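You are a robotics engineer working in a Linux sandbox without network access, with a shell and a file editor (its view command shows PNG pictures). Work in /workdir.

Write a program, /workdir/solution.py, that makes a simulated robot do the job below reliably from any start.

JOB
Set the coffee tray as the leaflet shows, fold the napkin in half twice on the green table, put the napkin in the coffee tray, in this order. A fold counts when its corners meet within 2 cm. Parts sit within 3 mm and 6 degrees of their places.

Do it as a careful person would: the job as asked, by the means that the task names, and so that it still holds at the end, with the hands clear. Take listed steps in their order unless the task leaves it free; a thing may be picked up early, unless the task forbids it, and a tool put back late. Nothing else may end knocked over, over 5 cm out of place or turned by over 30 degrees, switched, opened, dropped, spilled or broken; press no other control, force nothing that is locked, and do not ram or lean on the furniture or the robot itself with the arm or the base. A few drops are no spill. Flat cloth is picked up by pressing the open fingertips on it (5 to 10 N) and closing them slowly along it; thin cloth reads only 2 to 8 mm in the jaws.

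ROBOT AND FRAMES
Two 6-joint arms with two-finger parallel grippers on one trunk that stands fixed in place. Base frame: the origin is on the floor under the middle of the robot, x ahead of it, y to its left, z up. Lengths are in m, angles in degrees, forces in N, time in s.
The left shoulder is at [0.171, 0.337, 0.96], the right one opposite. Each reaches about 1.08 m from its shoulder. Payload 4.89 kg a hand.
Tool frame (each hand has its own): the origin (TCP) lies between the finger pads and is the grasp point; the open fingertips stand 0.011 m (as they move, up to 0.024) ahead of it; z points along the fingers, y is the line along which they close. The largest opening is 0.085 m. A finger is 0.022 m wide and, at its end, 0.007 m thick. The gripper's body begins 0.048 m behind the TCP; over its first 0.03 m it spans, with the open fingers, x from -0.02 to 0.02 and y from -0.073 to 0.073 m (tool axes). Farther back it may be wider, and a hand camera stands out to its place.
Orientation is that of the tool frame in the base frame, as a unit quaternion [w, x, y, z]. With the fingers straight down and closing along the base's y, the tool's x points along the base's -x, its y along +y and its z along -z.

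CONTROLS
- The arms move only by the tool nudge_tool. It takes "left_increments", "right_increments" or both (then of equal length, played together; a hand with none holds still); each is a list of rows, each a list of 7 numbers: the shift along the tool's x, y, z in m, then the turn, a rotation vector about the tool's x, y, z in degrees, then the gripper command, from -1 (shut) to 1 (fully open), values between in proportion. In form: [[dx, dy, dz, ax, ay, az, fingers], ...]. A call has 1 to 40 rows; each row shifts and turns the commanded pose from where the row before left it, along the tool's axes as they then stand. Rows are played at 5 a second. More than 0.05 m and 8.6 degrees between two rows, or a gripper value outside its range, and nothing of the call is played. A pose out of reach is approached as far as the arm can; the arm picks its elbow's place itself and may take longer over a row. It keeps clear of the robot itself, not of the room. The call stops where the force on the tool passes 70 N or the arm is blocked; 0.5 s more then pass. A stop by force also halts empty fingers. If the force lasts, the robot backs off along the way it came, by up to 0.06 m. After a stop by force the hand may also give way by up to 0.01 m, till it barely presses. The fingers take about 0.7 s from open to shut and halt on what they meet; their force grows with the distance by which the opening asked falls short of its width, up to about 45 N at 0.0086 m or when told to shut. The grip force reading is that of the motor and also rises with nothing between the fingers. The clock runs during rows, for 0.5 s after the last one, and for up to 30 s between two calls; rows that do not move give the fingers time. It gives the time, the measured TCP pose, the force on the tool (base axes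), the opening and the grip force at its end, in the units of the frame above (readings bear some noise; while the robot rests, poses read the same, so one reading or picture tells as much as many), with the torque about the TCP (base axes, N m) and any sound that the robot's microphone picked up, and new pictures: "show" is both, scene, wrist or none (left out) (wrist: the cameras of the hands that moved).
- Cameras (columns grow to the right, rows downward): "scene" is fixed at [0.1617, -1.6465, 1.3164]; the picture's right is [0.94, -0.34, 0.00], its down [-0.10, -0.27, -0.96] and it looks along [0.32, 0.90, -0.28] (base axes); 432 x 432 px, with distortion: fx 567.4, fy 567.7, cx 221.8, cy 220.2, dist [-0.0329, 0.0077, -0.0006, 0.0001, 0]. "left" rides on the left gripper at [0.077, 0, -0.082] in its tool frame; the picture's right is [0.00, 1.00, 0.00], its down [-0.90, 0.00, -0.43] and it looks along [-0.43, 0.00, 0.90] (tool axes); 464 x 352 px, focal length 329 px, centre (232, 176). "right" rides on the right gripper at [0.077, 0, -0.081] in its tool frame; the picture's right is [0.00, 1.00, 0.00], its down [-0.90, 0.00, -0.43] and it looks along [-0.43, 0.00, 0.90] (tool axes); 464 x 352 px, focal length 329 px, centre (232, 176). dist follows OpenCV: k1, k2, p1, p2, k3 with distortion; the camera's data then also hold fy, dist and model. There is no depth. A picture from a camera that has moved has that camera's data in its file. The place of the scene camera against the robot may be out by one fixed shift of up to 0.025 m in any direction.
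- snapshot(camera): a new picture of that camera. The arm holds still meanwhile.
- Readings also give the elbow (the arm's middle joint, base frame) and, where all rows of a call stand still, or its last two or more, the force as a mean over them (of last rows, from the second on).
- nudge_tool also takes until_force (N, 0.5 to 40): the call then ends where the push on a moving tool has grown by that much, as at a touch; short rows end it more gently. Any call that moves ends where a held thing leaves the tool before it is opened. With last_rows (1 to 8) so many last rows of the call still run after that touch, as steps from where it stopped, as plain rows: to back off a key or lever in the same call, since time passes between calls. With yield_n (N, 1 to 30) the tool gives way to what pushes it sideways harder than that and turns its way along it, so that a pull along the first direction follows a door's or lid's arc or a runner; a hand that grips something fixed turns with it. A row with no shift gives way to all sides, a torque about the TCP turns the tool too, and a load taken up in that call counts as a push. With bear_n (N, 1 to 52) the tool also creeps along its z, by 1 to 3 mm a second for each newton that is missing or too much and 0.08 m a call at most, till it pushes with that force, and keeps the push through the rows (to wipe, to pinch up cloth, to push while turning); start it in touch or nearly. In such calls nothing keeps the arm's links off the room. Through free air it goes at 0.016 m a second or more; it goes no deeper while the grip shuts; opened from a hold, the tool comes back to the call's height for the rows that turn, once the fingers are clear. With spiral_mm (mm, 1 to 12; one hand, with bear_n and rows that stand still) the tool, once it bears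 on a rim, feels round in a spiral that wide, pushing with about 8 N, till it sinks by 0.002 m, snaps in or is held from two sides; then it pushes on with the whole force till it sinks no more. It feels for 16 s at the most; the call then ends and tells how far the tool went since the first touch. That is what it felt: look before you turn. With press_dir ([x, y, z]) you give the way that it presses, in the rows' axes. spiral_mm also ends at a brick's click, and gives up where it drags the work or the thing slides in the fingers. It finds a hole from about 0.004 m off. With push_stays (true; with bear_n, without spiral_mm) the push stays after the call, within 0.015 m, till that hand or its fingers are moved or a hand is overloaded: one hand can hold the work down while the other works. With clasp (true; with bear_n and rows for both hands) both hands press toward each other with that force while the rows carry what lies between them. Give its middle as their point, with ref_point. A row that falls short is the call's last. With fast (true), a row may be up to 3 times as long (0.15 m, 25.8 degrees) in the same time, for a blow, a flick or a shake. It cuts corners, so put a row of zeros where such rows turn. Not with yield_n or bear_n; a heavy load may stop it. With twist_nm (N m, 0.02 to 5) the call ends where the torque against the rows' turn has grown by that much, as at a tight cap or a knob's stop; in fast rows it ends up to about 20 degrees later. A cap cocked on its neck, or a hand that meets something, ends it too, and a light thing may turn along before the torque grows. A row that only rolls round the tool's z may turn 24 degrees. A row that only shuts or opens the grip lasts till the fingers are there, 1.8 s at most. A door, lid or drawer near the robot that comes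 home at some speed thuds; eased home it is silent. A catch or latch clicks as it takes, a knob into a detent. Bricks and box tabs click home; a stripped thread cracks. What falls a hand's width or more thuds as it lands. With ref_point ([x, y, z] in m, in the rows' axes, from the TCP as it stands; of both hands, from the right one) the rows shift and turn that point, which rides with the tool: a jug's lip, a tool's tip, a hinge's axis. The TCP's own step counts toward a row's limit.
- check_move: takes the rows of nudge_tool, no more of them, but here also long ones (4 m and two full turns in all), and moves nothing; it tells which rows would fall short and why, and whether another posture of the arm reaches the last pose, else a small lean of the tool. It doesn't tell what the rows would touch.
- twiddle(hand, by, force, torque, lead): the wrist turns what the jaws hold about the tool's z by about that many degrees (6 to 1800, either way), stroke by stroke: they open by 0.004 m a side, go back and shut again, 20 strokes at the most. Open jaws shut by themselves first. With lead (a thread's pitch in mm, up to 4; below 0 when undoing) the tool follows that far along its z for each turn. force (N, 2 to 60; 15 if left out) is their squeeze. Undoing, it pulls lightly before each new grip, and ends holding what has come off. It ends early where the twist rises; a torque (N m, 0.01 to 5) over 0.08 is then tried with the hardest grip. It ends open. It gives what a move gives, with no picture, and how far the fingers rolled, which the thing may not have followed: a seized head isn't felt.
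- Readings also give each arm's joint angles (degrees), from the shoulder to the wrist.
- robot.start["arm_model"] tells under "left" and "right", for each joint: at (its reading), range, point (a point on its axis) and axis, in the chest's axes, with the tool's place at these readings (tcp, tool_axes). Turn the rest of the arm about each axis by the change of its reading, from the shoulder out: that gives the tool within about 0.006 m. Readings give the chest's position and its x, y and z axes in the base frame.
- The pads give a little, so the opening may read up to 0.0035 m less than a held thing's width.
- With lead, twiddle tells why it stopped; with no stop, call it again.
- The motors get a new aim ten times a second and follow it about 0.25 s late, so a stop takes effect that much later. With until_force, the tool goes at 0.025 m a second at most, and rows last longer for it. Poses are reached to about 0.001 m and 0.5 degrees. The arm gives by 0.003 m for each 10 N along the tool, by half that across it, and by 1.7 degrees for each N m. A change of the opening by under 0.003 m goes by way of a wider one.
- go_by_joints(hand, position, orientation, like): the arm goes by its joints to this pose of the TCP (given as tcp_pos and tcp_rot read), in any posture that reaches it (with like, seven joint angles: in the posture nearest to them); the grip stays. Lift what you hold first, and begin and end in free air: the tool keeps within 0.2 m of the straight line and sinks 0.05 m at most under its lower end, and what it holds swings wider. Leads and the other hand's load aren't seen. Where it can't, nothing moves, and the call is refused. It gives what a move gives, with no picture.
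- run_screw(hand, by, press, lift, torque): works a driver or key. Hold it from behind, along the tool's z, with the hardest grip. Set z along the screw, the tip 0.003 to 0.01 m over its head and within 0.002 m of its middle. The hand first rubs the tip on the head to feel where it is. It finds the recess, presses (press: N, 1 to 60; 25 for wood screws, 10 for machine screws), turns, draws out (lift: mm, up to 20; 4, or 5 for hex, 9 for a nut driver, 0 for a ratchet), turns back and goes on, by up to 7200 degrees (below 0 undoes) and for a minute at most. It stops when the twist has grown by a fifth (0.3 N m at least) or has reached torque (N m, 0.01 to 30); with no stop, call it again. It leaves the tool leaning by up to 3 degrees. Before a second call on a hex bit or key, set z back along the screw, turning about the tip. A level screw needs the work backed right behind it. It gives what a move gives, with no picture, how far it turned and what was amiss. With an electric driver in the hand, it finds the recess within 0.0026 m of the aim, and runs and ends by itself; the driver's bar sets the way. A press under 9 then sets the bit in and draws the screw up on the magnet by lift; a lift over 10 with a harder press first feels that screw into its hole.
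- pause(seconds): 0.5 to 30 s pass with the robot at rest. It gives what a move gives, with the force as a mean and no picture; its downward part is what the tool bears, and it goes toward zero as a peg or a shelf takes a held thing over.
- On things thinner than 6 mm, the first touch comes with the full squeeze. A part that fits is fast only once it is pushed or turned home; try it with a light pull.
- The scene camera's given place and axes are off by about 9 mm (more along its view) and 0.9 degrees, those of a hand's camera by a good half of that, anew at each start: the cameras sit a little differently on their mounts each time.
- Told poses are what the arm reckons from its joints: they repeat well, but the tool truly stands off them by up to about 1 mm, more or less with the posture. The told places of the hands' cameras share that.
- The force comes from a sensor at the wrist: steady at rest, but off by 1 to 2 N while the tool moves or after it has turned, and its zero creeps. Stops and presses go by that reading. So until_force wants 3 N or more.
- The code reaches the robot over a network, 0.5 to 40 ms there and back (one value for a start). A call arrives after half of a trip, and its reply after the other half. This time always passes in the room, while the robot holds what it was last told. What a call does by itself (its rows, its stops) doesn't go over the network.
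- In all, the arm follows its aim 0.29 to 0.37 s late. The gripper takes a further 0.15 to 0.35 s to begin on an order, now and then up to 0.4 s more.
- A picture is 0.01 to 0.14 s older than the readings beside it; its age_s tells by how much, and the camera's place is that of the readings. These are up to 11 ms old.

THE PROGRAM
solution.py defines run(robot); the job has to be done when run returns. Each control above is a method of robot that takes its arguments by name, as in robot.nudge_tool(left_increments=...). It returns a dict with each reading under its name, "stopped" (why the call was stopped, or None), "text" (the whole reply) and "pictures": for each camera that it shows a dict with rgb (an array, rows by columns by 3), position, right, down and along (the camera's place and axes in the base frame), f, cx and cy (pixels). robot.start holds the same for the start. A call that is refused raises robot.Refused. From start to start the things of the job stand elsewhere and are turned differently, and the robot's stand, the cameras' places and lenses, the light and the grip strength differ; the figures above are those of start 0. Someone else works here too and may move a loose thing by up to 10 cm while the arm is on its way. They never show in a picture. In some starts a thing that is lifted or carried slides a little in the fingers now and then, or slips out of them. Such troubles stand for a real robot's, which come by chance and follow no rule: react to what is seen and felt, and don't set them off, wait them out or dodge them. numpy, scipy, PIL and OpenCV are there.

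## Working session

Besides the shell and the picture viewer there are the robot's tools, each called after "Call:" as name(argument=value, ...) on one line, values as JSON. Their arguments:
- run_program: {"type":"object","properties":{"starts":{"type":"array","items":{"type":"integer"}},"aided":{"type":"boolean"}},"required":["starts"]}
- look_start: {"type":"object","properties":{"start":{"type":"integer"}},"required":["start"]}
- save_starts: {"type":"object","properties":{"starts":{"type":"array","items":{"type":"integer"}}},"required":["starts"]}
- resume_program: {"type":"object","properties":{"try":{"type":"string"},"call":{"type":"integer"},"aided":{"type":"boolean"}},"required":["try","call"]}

Start 0 reads:
time: 0.0
left_tcp_pos: [0.3798, 0.6245, 1.0537]
left_tcp_rot: [0.0, 0.0, 1.0, 0.0]
left_ft_force: [0.0, 0.0, 0.0]
left_moment: [0.0, 0.0, 0.0]
left_gripper_width: 0.0853
left_grasp_force: 0.1
left_joint angles: [-53.2, -17.9, 0.0, 118.0, 100.1, 90.0, -53.2]
left_elbow: [-0.0131, 0.3109, 1.3641]
right_tcp_pos: [0.5523, -0.246, 1.0392]
right_tcp_rot: [-0.001, 0.0, 1.0, 0.0]
right_ft_force: [0.0, 0.0, 0.0]
right_moment: [0.0, 0.0, 0.0]
right_gripper_width: 0.0853
right_grasp_force: 0.1
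right_joint angles: [4.6, 3.6, 0.0, 101.6, 105.1, 90.0, 4.7]
right_elbow: [0.0861, -0.411, 1.3841]
chest position: [-0.0, -0.0, 0.9599]
chest axes: [[1.0, 0.0, 0.0], [0.0, 1.0, 0.0], [0.0, 0.0, 1.0]]
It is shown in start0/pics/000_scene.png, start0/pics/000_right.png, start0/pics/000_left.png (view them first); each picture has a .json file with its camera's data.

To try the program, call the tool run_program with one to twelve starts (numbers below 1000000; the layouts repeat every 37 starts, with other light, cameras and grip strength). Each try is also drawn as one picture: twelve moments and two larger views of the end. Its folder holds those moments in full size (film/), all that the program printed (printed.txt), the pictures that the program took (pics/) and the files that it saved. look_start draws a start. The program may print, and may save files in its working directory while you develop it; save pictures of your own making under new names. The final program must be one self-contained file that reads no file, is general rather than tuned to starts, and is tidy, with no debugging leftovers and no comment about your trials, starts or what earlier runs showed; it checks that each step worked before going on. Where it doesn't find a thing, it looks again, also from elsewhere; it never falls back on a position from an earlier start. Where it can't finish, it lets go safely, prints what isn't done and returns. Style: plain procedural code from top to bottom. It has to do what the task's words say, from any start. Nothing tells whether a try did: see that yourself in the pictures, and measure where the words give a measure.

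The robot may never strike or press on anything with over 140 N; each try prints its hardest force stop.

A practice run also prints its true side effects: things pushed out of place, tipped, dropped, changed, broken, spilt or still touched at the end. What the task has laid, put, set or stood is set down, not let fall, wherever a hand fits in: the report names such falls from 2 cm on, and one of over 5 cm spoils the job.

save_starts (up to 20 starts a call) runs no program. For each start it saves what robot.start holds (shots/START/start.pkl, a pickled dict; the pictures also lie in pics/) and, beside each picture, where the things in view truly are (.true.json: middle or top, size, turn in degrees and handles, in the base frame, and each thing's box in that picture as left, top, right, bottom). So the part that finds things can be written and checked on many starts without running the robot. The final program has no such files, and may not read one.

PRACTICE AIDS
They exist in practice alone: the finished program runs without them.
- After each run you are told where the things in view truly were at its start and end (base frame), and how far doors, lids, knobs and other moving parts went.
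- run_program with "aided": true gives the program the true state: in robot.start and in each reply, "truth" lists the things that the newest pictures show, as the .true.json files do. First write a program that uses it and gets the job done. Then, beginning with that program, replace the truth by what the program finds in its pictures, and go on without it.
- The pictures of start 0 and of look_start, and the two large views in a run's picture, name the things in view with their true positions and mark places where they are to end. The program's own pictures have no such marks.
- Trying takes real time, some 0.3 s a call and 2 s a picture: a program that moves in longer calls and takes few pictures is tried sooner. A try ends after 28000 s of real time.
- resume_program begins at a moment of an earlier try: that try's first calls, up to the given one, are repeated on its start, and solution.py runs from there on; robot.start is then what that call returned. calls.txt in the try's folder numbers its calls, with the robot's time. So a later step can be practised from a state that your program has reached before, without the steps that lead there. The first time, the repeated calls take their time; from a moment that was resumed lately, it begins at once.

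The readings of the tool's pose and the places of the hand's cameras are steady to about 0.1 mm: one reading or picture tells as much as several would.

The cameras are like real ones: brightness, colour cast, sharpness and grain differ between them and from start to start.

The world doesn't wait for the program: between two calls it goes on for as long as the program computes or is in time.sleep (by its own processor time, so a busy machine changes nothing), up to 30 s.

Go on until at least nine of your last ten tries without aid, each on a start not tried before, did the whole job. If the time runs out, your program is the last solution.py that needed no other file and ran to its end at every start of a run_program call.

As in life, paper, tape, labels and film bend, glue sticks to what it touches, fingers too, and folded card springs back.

```bash
cd /workdir; ls -laR . | head -50; for f in start0/pics/*.json; do echo $f; cat $f; echo; done; nproc; free -g
```

```text
.:
total 16
drwxr-xr-x  4 agent agent 4096 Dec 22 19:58 .
drwxr-xr-x 22 root  root  4096 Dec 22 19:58 ..
drwxr-xr-x  2 agent agent 4096 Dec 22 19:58 pics
drwxr-xr-x  3 agent agent 4096 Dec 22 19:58 start0

./pics:
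total 8
drwxr-xr-x 2 agent agent 4096 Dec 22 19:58 .
drwxr-xr-x 4 agent agent 4096 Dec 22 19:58 ..

./start0:
total 12
drwxr-xr-x 3 agent agent 4096 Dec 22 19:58 .
drwxr-xr-x 4 agent agent 4096 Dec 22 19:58 ..
drwxr-xr-x 2 agent agent 4096 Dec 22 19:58 pics

./start0/pics:
total 636
drwxr-xr-x 2 agent agent   4096 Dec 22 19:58 .
drwxr-xr-x 3 agent agent   4096 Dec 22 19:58 ..
-rw-r--r-- 1 agent agent    196 Jan  1  1970 000_left.json
-rw-r--r-- 1 agent agent 158739 Jan  1  1970 000_left.png
-rw-r--r-- 1 agent agent    197 Jan  1  1970 000_right.json
-rw-r--r-- 1 agent agent 212713 Jan  1  1970 000_right.png
-rw-r--r-- 1 agent agent    277 Jan  1  1970 000_scene.json
-rw-r--r-- 1 agent agent 254829 Jan  1  1970 000_scene.png
start0/pics/000_left.json
{"position": [0.3038, 0.6242, 1.1348], "right": [0.0008, 1.0, -0.0006], "down": [0.9031, -0.0004, 0.4293], "along": [0.4293, -0.001, -0.9031], "f": 329.4, "cx": 232.0, "cy": 176.0, "age_s": 0.031}
start0/pics/000_right.json
{"position": [0.4743, -0.2449, 1.1208], "right": [0.001, 1.0, -0.0014], "down": [0.9037, -0.0004, 0.4282], "along": [0.4282, -0.0017, -0.9037], "f": 329.4, "cx": 232.0, "cy": 176.0, "age_s": 0.021}
start0/pics/000_scene.json
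{"position": [0.1617, -1.6465, 1.3164], "right": [0.9411, -0.3381, 0.0], "down": [-0.0953, -0.2653, -0.9595], "along": [0.3244, 0.903, -0.2819], "f": 567.4, "cx": 221.8, "cy": 220.2, "fy": 567.7, "dist": [-0.0329, 0.0077, -0.0006, 0.0001, 0], "model": "radial", "age_s": 0.042}
2
               total        used        free      shared  buff/cache   available
Mem:               3           0           3           0           0           3
Swap:              0           0           0
```

View /workdir/start0/pics/000_scene.png

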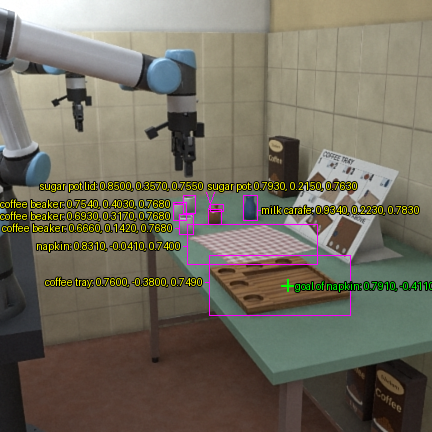

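View /workdir/start0/pics/000_right.png

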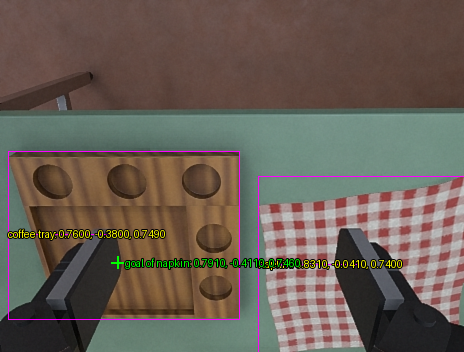

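View /workdir/start0/pics/000_left.png

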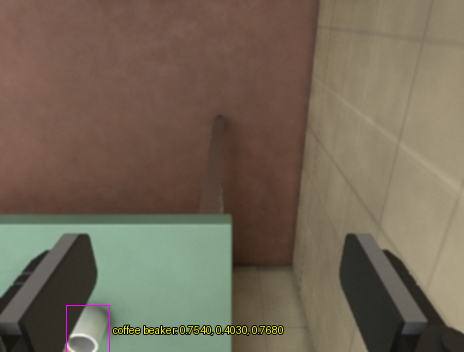

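Call:
save_starts(starts=[0,1,2,3,4,5,6,7,8,9,10,11,12,13,14,15,16,17,18,19])

```text
shots/0: start.pkl, pics/000_scene.true.json, pics/000_right.true.json, pics/000_left.true.json
shots/1: start.pkl, pics/000_scene.true.json, pics/000_right.true.json, pics/000_left.true.json
shots/2: start.pkl, pics/000_scene.true.json, pics/000_right.true.json, pics/000_left.true.json
shots/3: start.pkl, pics/000_scene.true.json, pics/000_right.true.json, pics/000_left.true.json
shots/4: start.pkl, pics/000_scene.true.json, pics/000_right.true.json, pics/000_left.true.json
shots/5: start.pkl, pics/000_scene.true.json, pics/000_right.true.json, pics/000_left.true.json
shots/6: start.pkl, pics/000_scene.true.json, pics/000_right.true.json, pics/000_left.true.json
shots/7: start.pkl, pics/000_scene.true.json, pics/000_right.true.json, pics/000_left.true.json
shots/8: start.pkl, pics/000_scene.true.json, pics/000_right.true.json, pics/000_left.true.json
shots/9: start.pkl, pics/000_scene.true.json, pics/000_right.true.json, pics/000_left.true.json
shots/10: start.pkl, pics/000_scene.true.json, pics/000_right.true.json, pics/000_left.true.json
shots/11: start.pkl, pics/000_scene.true.json, pics/000_right.true.json, pics/000_left.true.json
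shots/12: start.pkl, pics/000_scene.true.json, pics/000_right.true.json, pics/000_left.true.json
shots/13: start.pkl, pics/000_scene.true.json, pics/000_right.true.json, pics/000_left.true.json
shots/14: start.pkl, pics/000_scene.true.json, pics/000_right.true.json, pics/000_left.true.json
shots/15: start.pkl, pics/000_scene.true.json, pics/000_right.true.json, pics/000_left.true.json
shots/16: start.pkl, pics/000_scene.true.json, pics/000_right.true.json, pics/000_left.true.json
shots/17: start.pkl, pics/000_scene.true.json, pics/000_right.true.json, pics/000_left.true.json
shots/18: start.pkl, pics/000_scene.true.json, pics/000_right.true.json, pics/000_left.true.json
shots/19: start.pkl, pics/000_scene.true.json, pics/000_right.true.json, pics/000_left.true.json
```

Call:
look_start(start=1)

```text
time: 0.0
left_tcp_pos: [0.6698, 0.3219, 0.9962]
left_tcp_rot: [0.0, 0.0, 1.0, 0.0]
left_ft_force: [0.0, 0.0, 0.0]
left_moment: [0.0, 0.0, 0.0]
left_gripper_width: 0.0851
left_grasp_force: 0.0
left_joint angles: [-3.4, 18.0, 0.0, 90.7, 108.8, 90.0, -3.4]
left_elbow: [0.1921, 0.4211, 1.3638]
right_tcp_pos: [0.6572, -0.385, 1.0508]
right_tcp_rot: [0.0, -0.001, 1.0, -0.001]
right_ft_force: [0.0, 0.0, 0.0]
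right_moment: [0.0, 0.0, 0.0]
right_gripper_width: 0.0851
right_grasp_force: 0.2
right_joint angles: [-9.6, 13.5, 0.0, 88.3, 101.9, 90.1, -9.6]
right_elbow: [0.1591, -0.4301, 1.3733]
chest position: [0.0, -0.0001, 0.9599]
chest axes: [[1.0, 0.0, 0.0], [0.0, 1.0, 0.0], [0.0, 0.0, 1.0]]
pictures: runs/002_start1/pics/000_scene.png, runs/002_start1/pics/000_right.png, runs/002_start1/pics/000_left.png
```

```bash
cd /workdir; ls shots/0 shots/0/pics; cat shots/0/pics/000_scene.true.json; echo; python3 -c "
import pickle
d=pickle.load(open('shots/0/start.pkl','rb'))
for k,v in d.items():
    if k=='pictures':
        for c,p in v.items(): print(c,{a:(b.shape if hasattr(b,'shape') and a=='rgb' else b) for a,b in p.items()})
    else: print(k,repr(v))
"; python3 -V; pip list 2>/dev/null
```

```text
shots/0:
pics
start.pkl

shots/0/pics:
000_left.json
000_left.png
000_left.true.json
000_right.json
000_right.png
000_right.true.json
000_scene.json
000_scene.png
000_scene.true.json
{"time_s": 0.0, "things": [{"name": "coffee beaker", "centre": [0.754, 0.403, 0.768], "size": [0.048, 0.048, 0.056], "yaw": 151.0, "tilt": 0, "foot_top_z": [0.74, 0.796], "box": [183, 195, 195, 213]}, {"name": "coffee beaker", "centre": [0.666, 0.142, 0.768], "size": [0.048, 0.048, 0.056], "yaw": -98.0, "tilt": 0, "foot_top_z": [0.74, 0.796], "box": [179, 214, 193, 234]}, {"name": "coffee beaker", "centre": [0.693, 0.317, 0.768], "size": [0.048, 0.048, 0.056], "yaw": -30.0, "tilt": 0, "foot_top_z": [0.74, 0.796], "box": [173, 202, 186, 220]}, {"name": "sugar pot", "centre": [0.793, 0.215, 0.763], "size": [0.048, 0.048, 0.046], "yaw": 142.0, "tilt": 0, "foot_top_z": [0.74, 0.786], "box": [208, 209, 221, 224]}, {"name": "sugar pot lid", "centre": [0.85, 0.357, 0.755], "size": [0.049, 0.049, 0.03], "yaw":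 -86.0, "tilt": 0, "foot_top_z": [0.74, 0.77], "box": [210, 204, 223, 211]}, {"name": "milk carafe", "centre": [0.934, 0.223, 0.783], "size": [0.048, 0.048, 0.086], "yaw": 125.0, "tilt": 0, "foot_top_z": [0.74, 0.826], "box": [243, 195, 257, 220]}, {"name": "napkin", "centre": [0.831, -0.041, 0.74], "corners": [[0.949, 0.134, 0.741], [0.65, 0.086, 0.741], [0.702, -0.211, 0.741], [1.002, -0.164, 0.741]], "top_z": 0.743, "own_corners": [[0.65, 0.086, 0.741], [0.702, -0.211, 0.741], [1.002, -0.164, 0.741], [0.949, 0.134, 0.741]], "lies_open": 1.0, "box": [187, 224, 317, 264]}, {"name": "green table", "top": [0.935, -0.07, 0.74], "size": [1.38, 0.7], "yaw": -90.0}, {"name": "coffee tray", "top": [0.791, -0.411, 0.746], "size": [0.206, 0.196], "yaw": -90.0}, {"name": "coffee tray", "centre": [0.76, -0.38, 0.749], "size": [0.286, 0.276, 0.018], "yaw": -90.0, "tilt": 0, "foot_top_z": [0.74, 0.758], "box": [209, 255, 350, 315]}]}
stopped None
text 'time: 0.0\nleft_tcp_pos: [0.3798, 0.6245, 1.0537]\nleft_tcp_rot: [0.0, 0.0, 1.0, 0.0]\nleft_ft_force: [0.0, 0.0, 0.0]\nleft_moment: [0.0, 0.0, 0.0]\nleft_gripper_width: 0.0853\nleft_grasp_force: 0.1\nleft_joint angles: [-53.2, -17.9, 0.0, 118.0, 100.1, 90.0, -53.2]\nleft_elbow: [-0.0131, 0.3109, 1.3641]\nright_tcp_pos: [0.5523, -0.246, 1.0392]\nright_tcp_rot: [-0.001, 0.0, 1.0, 0.0]\nright_ft_force: [0.0, 0.0, 0.0]\nright_moment: [0.0, 0.0, 0.0]\nright_gripper_width: 0.0853\nright_grasp_force: 0.1\nright_joint angles: [4.6, 3.6, 0.0, 101.6, 105.1, 90.0, 4.7]\nright_elbow: [0.0861, -0.411, 1.3841]\nchest position: [-0.0, -0.0, 0.9599]\nchest axes: [[1.0, 0.0, 0.0], [0.0, 1.0, 0.0], [0.0, 0.0, 1.0]]'
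time 0.0
left_tcp_pos [0.3798, 0.6245, 1.0537]
left_tcp_rot [0.0, 0.0, 1.0, 0.0]
left_ft_force [0.0, 0.0, 0.0]
left_moment [0.0, 0.0, 0.0]
left_gripper_width 0.0853
left_grasp_force 0.1
left_joint angles [-53.2, -17.9, 0.0, 118.0, 100.1, 90.0, -53.2]
left_elbow [-0.0131, 0.3109, 1.3641]
right_tcp_pos [0.5523, -0.246, 1.0392]
right_tcp_rot [-0.001, 0.0, 1.0, 0.0]
right_ft_force [0.0, 0.0, 0.0]
right_moment [0.0, 0.0, 0.0]
right_gripper_width 0.0853
right_grasp_force 0.1
right_joint angles [4.6, 3.6, 0.0, 101.6, 105.1, 90.0, 4.7]
right_elbow [0.0861, -0.411, 1.3841]
chest position [-0.0, -0.0, 0.9599]
chest axes [[1.0, 0.0, 0.0], [0.0, 1.0, 0.0], [0.0, 0.0, 1.0]]
scene {'position': array([ 0.1617, -1.6465,  1.3164]), 'right': array([ 0.9411, -0.3381,  0.    ]), 'down': array([-0.0953, -0.2653, -0.9595]), 'along': array([ 0.3244,  0.903 , -0.2819]), 'f': 567.4, 'cx': 221.8, 'cy': 220.2, 'fy': 567.7, 'dist': array([-0.0329,  0.0077, -0.0006,  0.0001,  0.    ]), 'model': 'radial', 'age_s': 0.042, 'rgb': (432, 432, 3)}
right {'position': array([ 0.4743, -0.2449,  1.1208]), 'right': array([ 0.001 ,  1.    , -0.0014]), 'down': array([ 9.037e-01, -4.000e-04,  4.282e-01]), 'along': array([ 0.4282, -0.0017, -0.9037]), 'f': 329.4, 'cx': 232.0, 'cy': 176.0, 'age_s': 0.021, 'rgb': (352, 464, 3)}
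left {'position': array([0.3038, 0.6242, 1.1348]), 'right': array([ 8.e-04,  1.e+00, -6.e-04]), 'down': array([ 9.031e-01, -4.000e-04,  4.293e-01]), 'along': array([ 0.4293, -0.001 , -0.9031]), 'f': 329.4, 'cx': 232.0, 'cy': 176.0, 'age_s': 0.031, 'rgb': (352, 464, 3)}
arm_model {'left': {'at': [-53.24, -17.91, 0.0, 117.99, 100.09, 90.03, -53.25], 'range': [[-170.0, 170.0], [-95.0, 112.0], [0.0, 0.0], [2.0, 164.0], [-66.0, 273.0], [-170.0, 170.0], [-175.0, 175.0]], 'point': [[0.06, 0.42, 0.0], [0.1706, 0.3374, 0.0], [0.1706, 0.3374, 0.0], [-0.0126, 0.3111, 0.4044], [0.2184, 0.6203, 0.3358], [0.3201, 0.5443, 0.3358], [0.3799, 0.6245, 0.2358]], 'axis': [[0.0, 0.0, -1.0], [-0.8011, 0.5985, 0.0], [0.0, 0.0, 0.0], [-0.8011, 0.5985, 0.0], [0.8011, -0.5985, 0.0], [0.5985, 0.8011, 0.0001], [0.0004, -0.0004, 1.0]], 'slides': [False, False, False, False, False, False, False], 'tcp': [0.3799, 0.6245, 0.0937], 'tool_axes': [[-1.0, 0.0002, 0.0004], [0.0002, 1.0, 0.0004], [-0.0004, 0.0004, -1.0]]}, 'right': {'at': [4.64, 3.6, 0.0, 101.59, 105.1, 90.01, 4.68], 'range': [[-170.0, 170.0], [-95.0, 112.0], [0.0, 0.0], [2.0, 164.0], [-66.0, 273.0], [-170.0, 170.0], [-175.0, 175.0]], 'point': [[0.06, -0.42, 0.0], [0.0488, -0.2825, 0.0], [0.0488, -0.2825, 0.0], [0.0861, -0.4109, 0.4242], [0.4631, -0.3803, 0.3214], [0.4529, -0.2537, 0.3214], [0.5524, -0.2456, 0.2213]], 'axis': [[0.0, 0.0, 1.0], [-0.0809, 0.9967, 0.0], [0.0, 0.0, 0.0], [-0.0809, 0.9967, 0.0], [0.0809, -0.9967, 0.0], [-0.9967, -0.0809, 0.0015], [-0.0015, -0.0002, -1.0]], 'slides': [False, False, False, False, False, False, False], 'tcp': [0.5522, -0.2457, 0.0792], 'tool_axes': [[-1.0, 0.0006, 0.0015], [0.0006, 1.0, -0.0002], [-0.0015, -0.0002, -1.0]]}}
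Python 3.13.15
```

Call:
save_starts(starts=[20,21,22,23,24,25,26,27,28,29,30,31,32,33,34,35,36])

```text
shots/20: start.pkl, pics/000_scene.true.json, pics/000_right.true.json, pics/000_left.true.json
shots/21: start.pkl, pics/000_scene.true.json, pics/000_right.true.json, pics/000_left.true.json
shots/22: start.pkl, pics/000_scene.true.json, pics/000_right.true.json, pics/000_left.true.json
shots/23: start.pkl, pics/000_scene.true.json, pics/000_right.true.json, pics/000_left.true.json
shots/24: start.pkl, pics/000_scene.true.json, pics/000_right.true.json, pics/000_left.true.json
shots/25: start.pkl, pics/000_scene.true.json, pics/000_right.true.json, pics/000_left.true.json
shots/26: start.pkl, pics/000_scene.true.json, pics/000_right.true.json, pics/000_left.true.json
shots/27: start.pkl, pics/000_scene.true.json, pics/000_right.true.json, pics/000_left.true.json
shots/28: start.pkl, pics/000_scene.true.json, pics/000_right.true.json, pics/000_left.true.json
shots/29: start.pkl, pics/000_scene.true.json, pics/000_right.true.json, pics/000_left.true.json
shots/30: start.pkl, pics/000_scene.true.json, pics/000_right.true.json, pics/000_left.true.json
shots/31: start.pkl, pics/000_scene.true.json, pics/000_right.true.json, pics/000_left.true.json
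shots/32: start.pkl, pics/000_scene.true.json, pics/000_right.true.json, pics/000_left.true.json
shots/33: start.pkl, pics/000_scene.true.json, pics/000_right.true.json, pics/000_left.true.json
shots/34: start.pkl, pics/000_scene.true.json, pics/000_right.true.json, pics/000_left.true.json
shots/35: start.pkl, pics/000_scene.true.json, pics/000_right.true.json, pics/000_left.true.json
shots/36: start.pkl, pics/000_scene.true.json, pics/000_right.true.json, pics/000_left.true.json
```

```bash
cd /workdir; mkdir -p dev; cat > dev/sheet.py <<'E'
import pickle,sys,cv2,numpy as np,json
def load(s): return pickle.load(open(f'/workdir/shots/{s}/start.pkl','rb'))
if __name__=='__main__':
  for k,ss in enumerate([range(0,12),range(12,24),range(24,36)]):
    ims=[]
    for s in ss:
        im=load(s)['pictures']['scene']['rgb'][:,:,::-1].copy()
        cv2.putText(im,str(s),(5,20),0,.7,(0,255,255),2)
        ims.append(im)
    cv2.imwrite(f'/workdir/dev/sheet{k}.png',np.vstack([np.hstack(ims[i:i+4]) for i in range(0,12,4)]))
E
python3 dev/sheet.py; python3 - <<'E'
import json,pickle
for s in range(37):
    t=json.load(open(f'/workdir/shots/{s}/pics/000_scene.true.json'))['things']
    d=pickle.load(open(f'/workdir/shots/{s}/start.pkl','rb'))
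    print(s,d['left_tcp_pos'],d['right_tcp_pos'],d['pictures']['scene']['position'],d['chest position'])
    print('   ',' | '.join(f"{x['name'].split()[-1][:4]} {x.get('centre',x.get('top'))[:2]} {x.get('yaw','')}" + (f" {x['size']}" if x['name'] in('green table',) else '') for x in t))
E
python3 -c "import cv2,scipy,numpy;print(cv2.__version__,scipy.__version__,numpy.__version__)"
```

```text
0 [0.3798, 0.6245, 1.0537] [0.5523, -0.246, 1.0392] [ 0.1617 -1.6465  1.3164] [-0.0, -0.0, 0.9599]
    beak [0.754, 0.403] 151.0 | beak [0.666, 0.142] -98.0 | beak [0.693, 0.317] -30.0 | pot [0.793, 0.215] 142.0 | lid [0.85, 0.357] -86.0 | cara [0.934, 0.223] 125.0 | napk [0.831, -0.041]  | tabl [0.935, -0.07] -90.0 [1.38, 0.7] | tray [0.791, -0.411] -90.0 | tray [0.76, -0.38] -90.0
1 [0.6698, 0.3219, 0.9962] [0.6572, -0.385, 1.0508] [ 0.6821 -0.0352  1.8274] [0.0, -0.0001, 0.9599]
    beak [0.755, 0.154] 100.0 | beak [0.786, 0.396] 22.0 | beak [0.958, 0.271] 120.0 | pot [0.664, 0.311] -179.0 | lid [0.866, 0.147] -71.0 | cara [0.793, 0.236] 94.0 | napk [0.825, -0.057]  | tabl [0.985, -0.07] -90.0 [1.38, 0.7] | tray [0.841, -0.411] -90.0 | tray [0.81, -0.38] -90.0
2 [0.6262, 0.3491, 1.0107] [0.6265, -0.2343, 1.0473] [0.6359 0.8004 1.3734] [0.0, 0.0, 0.96]
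    beak [0.773, 0.38] 50.0 | beak [0.731, 0.297] 147.0 | beak [0.885, 0.443] -74.0 | pot [0.983, 0.382] -176.0 | lid [0.85, 0.247] 75.0 | cara [0.776, 0.462] -116.0 | napk [0.806, 0.041]  | tabl [0.985, 0.03] -90.0 [1.38, 0.7] | tray [0.841, -0.311] -90.0 | tray [0.81, -0.28] -90.0
3 [0.7113, 0.3215, 0.9909] [0.6815, -0.3575, 1.0196] [ 0.5009 -1.1251  2.2148] [0.0001, 0.0002, 0.9599]
    beak [0.668, 0.148] -173.0 | beak [0.815, 0.132] 20.0 | beak [0.705, 0.28] 98.0 | pot [0.884, 0.322] -67.0 | lid [0.781, 0.395] 24.0 | cara [0.936, 0.145] -100.0 | napk [0.822, -0.111]  | tabl [0.935, -0.12] -90.0 [1.38, 0.7] | tray [0.791, -0.461] -90.0 | tray [0.76, -0.43] -90.0
4 [0.6425, 0.2979, 0.9912] [0.6448, -0.2356, 1.058] [ 0.2966 -0.3881  1.622 ] [0.0001, -0.0, 0.9599]
    beak [0.879, 0.397] 55.0 | beak [0.665, 0.362] -83.0 | beak [0.697, 0.251] -93.0 | pot [0.786, 0.253] 154.0 | lid [0.724, 0.571] 120.0 | cara [0.725, 0.436] -12.0 | napk [0.768, 0.038]  | tray [0.791, -0.311] -90.0 | tray [0.76, -0.28] -90.0
5 [0.5411, 0.2828, 1.0799] [0.6336, -0.2666, 0.9938] [0.6325 0.8563 1.4336] [0.0001, -0.0001, 0.9599]
    beak [0.716, 0.305] 140.0 | beak [0.683, 0.422] 45.0 | beak [0.925, 0.299] -42.0 | pot [0.803, 0.244] 65.0 | lid [0.844, 0.389] -82.0 | cara [0.691, 0.541] 127.0 | napk [0.805, 0.057]  | tabl [0.935, 0.03] -90.0 [1.38, 0.7] | tray [0.791, -0.311] -90.0 | tray [0.76, -0.28] -90.0
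6 [0.6127, 0.3322, 1.0691] [0.542, -0.1447, 1.0492] [ 0.7254 -0.7916  1.3669] [-0.0, -0.0, 0.9598]
    beak [0.766, 0.453] -93.0 | beak [0.768, 0.21] 80.0 | beak [0.66, 0.215] -172.0 | pot [0.944, 0.26] -73.0 | lid [0.642, 0.415] 172.0 | cara [0.821, 0.334] 144.0 | napk [0.758, -0.018]  | tabl [0.935, -0.02] -90.0 [1.38, 0.7] | tray [0.791, -0.361] -90.0 | tray [0.76, -0.33] -90.0
7 [0.6859, 0.3451, 1.0042] [0.6158, -0.2359, 1.0774] [ 0.2454 -0.6448  1.3613] [-0.0001, 0.0001, 0.9601]
    beak [0.703, 0.231] 29.0 | beak [1.019, 0.412] -39.0 | beak [0.695, 0.351] 103.0 | pot [0.831, 0.214] -68.0 | lid [0.888, 0.351] -104.0 | cara [0.804, 0.468] 114.0 | napk [0.837, -0.018]  | tabl [0.985, -0.02] -90.0 [1.38, 0.7] | tray [0.841, -0.361] -90.0 | tray [0.81, -0.33] -90.0
8 [0.3881, 0.6619, 0.9859] [0.5828, -0.1663, 1.0647] [ 0.7191 -0.7212  1.5662] [-0.0001, -0.0, 0.9602]
    beak [0.812, 0.334] -34.0 | beak [0.683, 0.328] -173.0 | beak [0.693, 0.544] -128.0 | pot [0.693, 0.249] -133.0 | lid [0.818, 0.474] -40.0 | cara [0.743, 0.424] -176.0 | napk [0.827, 0.038]  | tabl [0.985, 0.03] -90.0 [1.38, 0.7] | tray [0.841, -0.311] -90.0 | tray [0.81, -0.28] -90.0
9 [0.6823, 0.2716, 1.0536] [0.5876, -0.194, 1.0749] [0.1245 0.5811 1.3688] [-0.0001, -0.0001, 0.9601]
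    beak [0.642, 0.37] -168.0 | beak [0.714, 0.285] 173.0 | beak [0.733, 0.206] 114.0 | pot [0.854, 0.248] 171.0 | lid [0.765, 0.455] 45.0 | cara [0.869, 0.414] -48.0 | napk [0.786, 0.004]  | tabl [0.935, -0.02] -90.0 [1.38, 0.7] | tray [0.791, -0.361] -90.0 | tray [0.76, -0.33] -90.0
10 [0.5205, 0.208, 1.0037] [0.6609, -0.2656, 1.0359] [ 0.3979 -0.8175  1.3839] [0.0, 0.0, 0.9601]
    beak [0.794, 0.397] -26.0 | beak [0.707, 0.195] 102.0 | beak [0.714, 0.356] -74.0 | pot [0.628, 0.272] -112.0 | lid [0.703, 0.098] -138.0 | cara [0.875, 0.174] -170.0 | napk [0.786, -0.096]  | tabl [0.935, -0.12] -90.0 [1.38, 0.7] | tray [0.791, -0.461] -90.0 | tray [0.76, -0.43] -90.0
11 [0.5478, 0.3194, 1.0762] [0.6454, -0.1944, 1.0231] [0.3639 0.7533 1.4588] [-0.0001, -0.0001, 0.96]
    beak [0.64, 0.257] 98.0 | beak [0.613, 0.377] 143.0 | beak [0.704, 0.511] -69.0 | pot [0.798, 0.389] -154.0 | lid [0.809, 0.523] -113.0 | cara [0.743, 0.266] 41.0 | napk [0.746, 0.03]  | tabl [0.935, 0.03] -90.0 [1.38, 0.7] | tray [0.791, -0.311] -90.0 | tray [0.76, -0.28] -90.0
12 [0.6179, 0.328, 1.0179] [0.6752, -0.2921, 1.0438] [ 0.1273 -0.9465  1.59  ] [0.0001, -0.0001, 0.9598]
    beak [0.739, 0.196] 25.0 | beak [0.848, 0.2] -45.0 | beak [0.658, 0.271] -58.0 | pot [0.8, 0.375] 36.0 | lid [0.77, 0.496] 78.0 | cara [0.644, 0.161] 69.0 | napk [0.764, -0.064]  | tabl [0.935, -0.07] -90.0 [1.38, 0.7] | tray [0.791, -0.411] -90.0 | tray [0.76, -0.38] -90.0
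13 [0.3895, 0.6525, 1.0063] [0.645, -0.2354, 1.0304] [0.4081 0.8331 1.6374] [0.0, -0.0001, 0.9599]
    beak [0.805, 0.554] 17.0 | beak [0.903, 0.3] 43.0 | beak [0.845, 0.413] -146.0 | pot [0.923, 0.576] -163.0 | lid [0.763, 0.245] 52.0 | cara [0.99, 0.397] -138.0 | napk [0.919, 0.057]  | tabl [1.035, 0.03] -90.0 [1.38, 0.7] | tray [0.891, -0.311] -90.0 | tray [0.86, -0.28] -90.0
14 [0.5318, 0.177, 1.0853] [0.5842, -0.2042, 0.9886] [0.4715 0.5955 1.5776] [-0.0001, -0.0001, 0.9599]
    beak [0.638, 0.212] -151.0 | beak [0.753, 0.157] -149.0 | beak [0.67, 0.33] 5.0 | pot [0.945, 0.144] -26.0 | lid [0.78, 0.424] 19.0 | cara [0.623, 0.098] 158.0 | napk [0.772, -0.102]  | tabl [0.935, -0.12] -90.0 [1.38, 0.7] | tray [0.791, -0.461] -90.0 | tray [0.76, -0.43] -90.0
15 [0.504, 0.2447, 1.0672] [0.5387, -0.1545, 1.033] [0.3794 0.6133 1.578 ] [-0.0002, -0.0001, 0.9599]
    beak [0.759, 0.24] -17.0 | beak [0.628, 0.317] 89.0 | beak [0.709, 0.477] -53.0 | pot [1.004, 0.287] 30.0 | lid [0.64, 0.219] -126.0 | cara [0.743, 0.387] -102.0 | napk [0.765, 0.018]  | tabl [0.935, -0.02] -90.0 [1.38, 0.7] | tray [0.76, -0.33] -90.0
16 [0.4038, 0.6015, 1.0306] [0.588, -0.332, 0.9942] [0.2587 0.6302 1.686 ] [0.0001, 0.0, 0.96]
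    beak [0.671, 0.115] -148.0 | beak [0.768, 0.236] -69.0 | beak [0.833, 0.432] 7.0 | pot [0.941, 0.336] 56.0 | lid [0.676, 0.401] -100.0 | cara [0.867, 0.164] 28.0 | napk [0.764, -0.097]  | tabl [0.935, -0.12] -90.0 [1.38, 0.7] | tray [0.791, -0.461] -90.0 | tray [0.76, -0.43] -90.0
17 [0.5444, 0.4378, 0.988] [0.5441, -0.133, 1.0394] [0.597  0.8148 1.543 ] [0.0001, 0.0001, 0.9599]
    beak [0.673, 0.361] 173.0 | beak [0.914, 0.311] -24.0 | beak [0.779, 0.413] 6.0 | pot [0.791, 0.557] -179.0 | lid [0.697, 0.588] -37.0 | cara [0.781, 0.331] 75.0 | napk [0.787, 0.087]  | tabl [0.935, 0.08] -90.0 [1.38, 0.7] | tray [0.791, -0.261] -90.0 | tray [0.76, -0.23] -90.0
18 [0.5995, 0.2821, 0.9963] [0.5315, -0.1784, 1.0701] [ 0.5462 -0.6327  1.5405] [0.0001, -0.0001, 0.9599]
    beak [0.874, 0.324] -153.0 | beak [0.67, 0.245] -64.0 | beak [0.792, 0.196] -27.0 | pot [0.76, 0.321] 103.0 | lid [0.757, 0.427] -135.0 | cara [0.631, 0.353] -115.0 | napk [0.779, -0.009]  | tabl [0.935, -0.02] -90.0 [1.38, 0.7] | tray [0.791, -0.361] -90.0 | tray [0.76, -0.33] -90.0
19 [0.637, 0.1888, 1.0405] [0.5646, -0.2626, 1.0595] [ 0.3612 -0.8267  1.3434] [-0.0001, 0.0, 0.96]
    beak [0.806, 0.13] -167.0 | beak [0.689, 0.13] -64.0 | beak [0.595, 0.179] 55.0 | pot [0.675, 0.327] 98.0 | lid [0.864, 0.257] -132.0 | cara [0.761, 0.239] -170.0 | napk [0.816, -0.118]  | tabl [0.935, -0.12] -90.0 [1.38, 0.7] | tray [0.791, -0.461] -90.0 | tray [0.76, -0.43] -90.0
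20 [0.5128, 0.2266, 1.0818] [0.5353, -0.1655, 1.0634] [0.8044 0.8313 1.5041] [0.0, -0.0001, 0.96]
    beak [0.864, 0.248] 139.0 | beak [0.665, 0.444] -169.0 | beak [0.75, 0.464] 158.0 | pot [0.669, 0.292] 75.0 | lid [0.781, 0.244] 24.0 | cara [0.852, 0.388] -55.0 | napk [0.789, 0.029]  | tabl [0.935, 0.03] -90.0 [1.38, 0.7] | tray [0.791, -0.311] -90.0 | tray [0.76, -0.28] -90.0
21 [0.6984, 0.3911, 0.9839] [0.5381, -0.1537, 1.0535] [ 0.1606 -0.9317  1.5378] [0.0001, -0.0001, 0.9599]
    beak [0.757, 0.416] 123.0 | beak [0.623, 0.264] 176.0 | beak [0.729, 0.527] -159.0 | pot [0.875, 0.366] 179.0 | lid [0.936, 0.513] -81.0 | cara [0.766, 0.311] 138.0 | napk [0.819, 0.059]  | tabl [0.935, 0.03] -90.0 [1.38, 0.7] | tray [0.791, -0.311] -90.0 | tray [0.76, -0.28] -90.0
22 [0.5521, 0.2966, 1.0166] [0.6937, -0.31, 1.0329] [0.4846 0.6447 1.5619] [0.0, -0.0, 0.96]
    beak [0.818, 0.241] -110.0 | beak [0.974, 0.391] 144.0 | beak [0.782, 0.48] 55.0 | pot [0.676, 0.307] 29.0 | lid [0.899, 0.313] -98.0 | cara [0.772, 0.316] -103.0 | napk [0.84, -0.005]  | tabl [0.935, -0.02] -90.0 [1.38, 0.7] | tray [0.791, -0.361] -90.0 | tray [0.76, -0.33] -90.0
23 [0.6802, 0.2911, 1.0487] [0.63, -0.2148, 1.056] [ 0.0135 -0.8547  2.1659] [0.0001, 0.0001, 0.9601]
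    beak [0.912, 0.297] -89.0 | beak [0.845, 0.39] 0.0 | beak [0.652, 0.259] -167.0 | pot [0.818, 0.225] 117.0 | lid [0.679, 0.45] 99.0 | cara [0.75, 0.358] 115.0 | napk [0.786, 0.004]  | tabl [0.935, -0.02] -90.0 [1.38, 0.7] | tray [0.791, -0.361] -90.0 | tray [0.76, -0.33] -90.0
24 [0.5327, 0.1756, 1.0084] [0.5972, -0.2542, 1.0834] [ 0.1914 -0.6773  1.4205] [-0.0002, -0.0001, 0.96]
    beak [0.703, 0.21] -99.0 | beak [0.612, 0.177] -71.0 | beak [0.921, 0.213] -67.0 | pot [0.639, 0.331] -35.0 | lid [0.842, 0.396] -87.0 | cara [0.694, 0.129] 24.0 | napk [0.766, -0.105]  | tabl [0.935, -0.12] -90.0 [1.38, 0.7] | tray [0.791, -0.461] -90.0 | tray [0.76, -0.43] -90.0
25 [0.5472, 0.1225, 1.0253] [0.6322, -0.3187, 1.0293] [0.5461 0.6965 1.4199] [0.0001, 0.0, 0.9599]
    beak [0.589, 0.154] 73.0 | beak [0.684, 0.258] 131.0 | beak [0.693, 0.088] 163.0 | pot [0.819, 0.086] -6.0 | lid [0.699, 0.382] 52.0 | cara [0.828, 0.21] -56.0 | napk [0.79, -0.115]  | tabl [0.935, -0.12] -90.0 [1.38, 0.7] | tray [0.791, -0.461] -90.0 | tray [0.76, -0.43] -90.0
26 [0.7212, 0.3388, 0.9834] [0.6168, -0.294, 1.0382] [ 0.7109 -0.6523  1.6483] [0.0, 0.0001, 0.9601]
    beak [0.787, 0.124] -29.0 | beak [0.881, 0.098] -91.0 | beak [0.68, 0.368] -171.0 | pot [0.644, 0.093] -32.0 | lid [0.827, 0.337] 130.0 | cara [0.713, 0.23] 30.0 | napk [0.781, -0.115]  | tabl [0.935, -0.12] -90.0 [1.38, 0.7] | tray [0.791, -0.461] -90.0 | tray [0.76, -0.43] -90.0
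27 [0.6326, 0.2389, 1.0626] [0.537, -0.1611, 0.9881] [0.508  0.6789 1.4588] [0.0002, -0.0, 0.9601]
    beak [0.646, 0.304] 40.0 | beak [0.578, 0.2] -154.0 | beak [0.846, 0.221] -107.0 | pot [0.906, 0.362] -23.0 | lid [0.811, 0.364] 43.0 | cara [0.696, 0.195] 172.0 | napk [0.759, 0.014]  | tabl [0.935, -0.02] -90.0 [1.38, 0.7] | tray [0.76, -0.33] -90.0
28 [0.5953, 0.2259, 1.0321] [0.531, -0.1809, 1.0733] [ 0.6    -0.5564  1.6862] [-0.0, -0.0, 0.96]
    beak [0.758, 0.214] -87.0 | beak [0.652, 0.226] -94.0 | beak [0.627, 0.3] -172.0 | pot [0.85, 0.217] 109.0 | lid [0.909, 0.333] 116.0 | cara [0.944, 0.426] 4.0 | napk [0.802, -0.007]  | tabl [0.935, -0.02] -90.0 [1.38, 0.7] | tray [0.791, -0.361] -90.0 | tray [0.76, -0.33] -90.0
29 [0.589, 0.4136, 1.0716] [0.5317, -0.1767, 1.055] [ 0.4895 -0.4275  1.6292] [-0.0001, -0.0001, 0.9603]
    beak [0.778, 0.253] -144.0 | beak [0.691, 0.386] 29.0 | beak [0.883, 0.443] 106.0 | pot [0.964, 0.294] -72.0 | lid [0.706, 0.482] 109.0 | cara [0.767, 0.361] -93.0 | napk [0.816, 0.057]  | tabl [0.985, 0.03] -90.0 [1.38, 0.7] | tray [0.841, -0.311] -90.0 | tray [0.81, -0.28] -90.0
30 [0.5795, 0.2438, 0.9844] [0.5322, -0.1769, 1.07] [ 0.3711 -0.7564  1.3709] [-0.0, 0.0, 0.9599]
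    beak [0.91, 0.222] -49.0 | beak [0.748, 0.183] -102.0 | beak [0.844, 0.427] -161.0 | pot [0.65, 0.198] 167.0 | lid [0.638, 0.301] -105.0 | cara [0.765, 0.283] 110.0 | napk [0.76, -0.06]  | tabl [0.935, -0.07] -90.0 [1.38, 0.7] | tray [0.791, -0.411] -90.0 | tray [0.76, -0.38] -90.0
31 [0.6586, 0.4536, 1.0715] [0.5543, -0.0863, 1.0868] [0.6783 0.8638 1.4462] [0.0002, -0.0, 0.96]
    beak [0.654, 0.297] 64.0 | beak [0.775, 0.363] -113.0 | beak [0.759, 0.449] -30.0 | pot [0.634, 0.404] 0.0 | lid [0.864, 0.541] 73.0 | cara [0.896, 0.32] 66.0 | napk [0.819, 0.101]  | tabl [0.935, 0.08] -90.0 [1.38, 0.7] | tray [0.791, -0.261] -90.0 | tray [0.76, -0.23] -90.0
32 [0.3972, 0.6008, 1.0038] [0.6037, -0.2195, 0.9892] [0.2872 0.6862 1.6535] [0.0001, 0.0, 0.96]
    beak [0.836, 0.374] -143.0 | beak [0.892, 0.122] 79.0 | beak [0.679, 0.306] -95.0 | pot [0.713, 0.433] -102.0 | lid [0.84, 0.223] 122.0 | cara [0.736, 0.105] -5.0 | napk [0.79, -0.111]  | tabl [0.935, -0.12] -90.0 [1.38, 0.7] | tray [0.791, -0.461] -90.0 | tray [0.76, -0.43] -90.0
33 [0.5634, 0.3543, 1.0587] [0.652, -0.1646, 1.0447] [ 0.1821 -0.5751  1.3654] [0.0, 0.0001, 0.96]
    beak [0.676, 0.286] 74.0 | beak [0.874, 0.332] -41.0 | beak [0.764, 0.352] 71.0 | pot [0.699, 0.202] -147.0 | lid [0.795, 0.464] -139.0 | cara [0.844, 0.214] 21.0 | napk [0.779, -0.012]  | tabl [0.935, -0.02] -90.0 [1.38, 0.7] | tray [0.791, -0.361] -90.0 | tray [0.76, -0.33] -90.0
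34 [0.6018, 0.2757, 1.0] [0.6828, -0.2748, 1.0324] [0.5848 0.751  1.4649] [-0.0001, -0.0, 0.96]
    beak [0.733, 0.208] -65.0 | beak [0.744, 0.309] 134.0 | beak [0.735, 0.441] -57.0 | pot [0.984, 0.287] -20.0 | lid [0.944, 0.416] -73.0 | cara [0.609, 0.35] 8.0 | napk [0.805, -0.016]  | tabl [0.935, -0.02] -90.0 [1.38, 0.7] | tray [0.791, -0.361] -90.0 | tray [0.76, -0.33] -90.0
35 [0.609, 0.2795, 1.0245] [0.6146, -0.1618, 1.0465] [ 0.5432 -0.682   1.98  ] [-0.0, 0.0001, 0.9601]
    beak [0.846, 0.482] 68.0 | beak [0.655, 0.262] 122.0 | beak [0.671, 0.372] -148.0 | pot [0.79, 0.296] 24.0 | lid [0.885, 0.241] 13.0 | cara [0.659, 0.518] 39.0 | napk [0.83, 0.024]  | tabl [0.935, -0.02] -90.0 [1.38, 0.7] | tray [0.791, -0.361] -90.0 | tray [0.76, -0.33] -90.0
36 [0.6592, 0.4013, 1.0073] [0.6028, -0.176, 0.982] [ 0.857  -0.7636  1.405 ] [0.0001, 0.0001, 0.96]
    beak [0.697, 0.304] 125.0 | beak [0.605, 0.295] 90.0 | beak [0.687, 0.422] 30.0 | pot [0.627, 0.2] 72.0 | lid [0.885, 0.332] -21.0 | cara [0.765, 0.221] 166.0 | napk [0.805, -0.004]  | tabl [0.935, -0.02] -90.0 [1.38, 0.7] | tray [0.791, -0.361] -90.0 | tray [0.76, -0.33] -90.0
4.12.0 1.16.1 2.3.5
```

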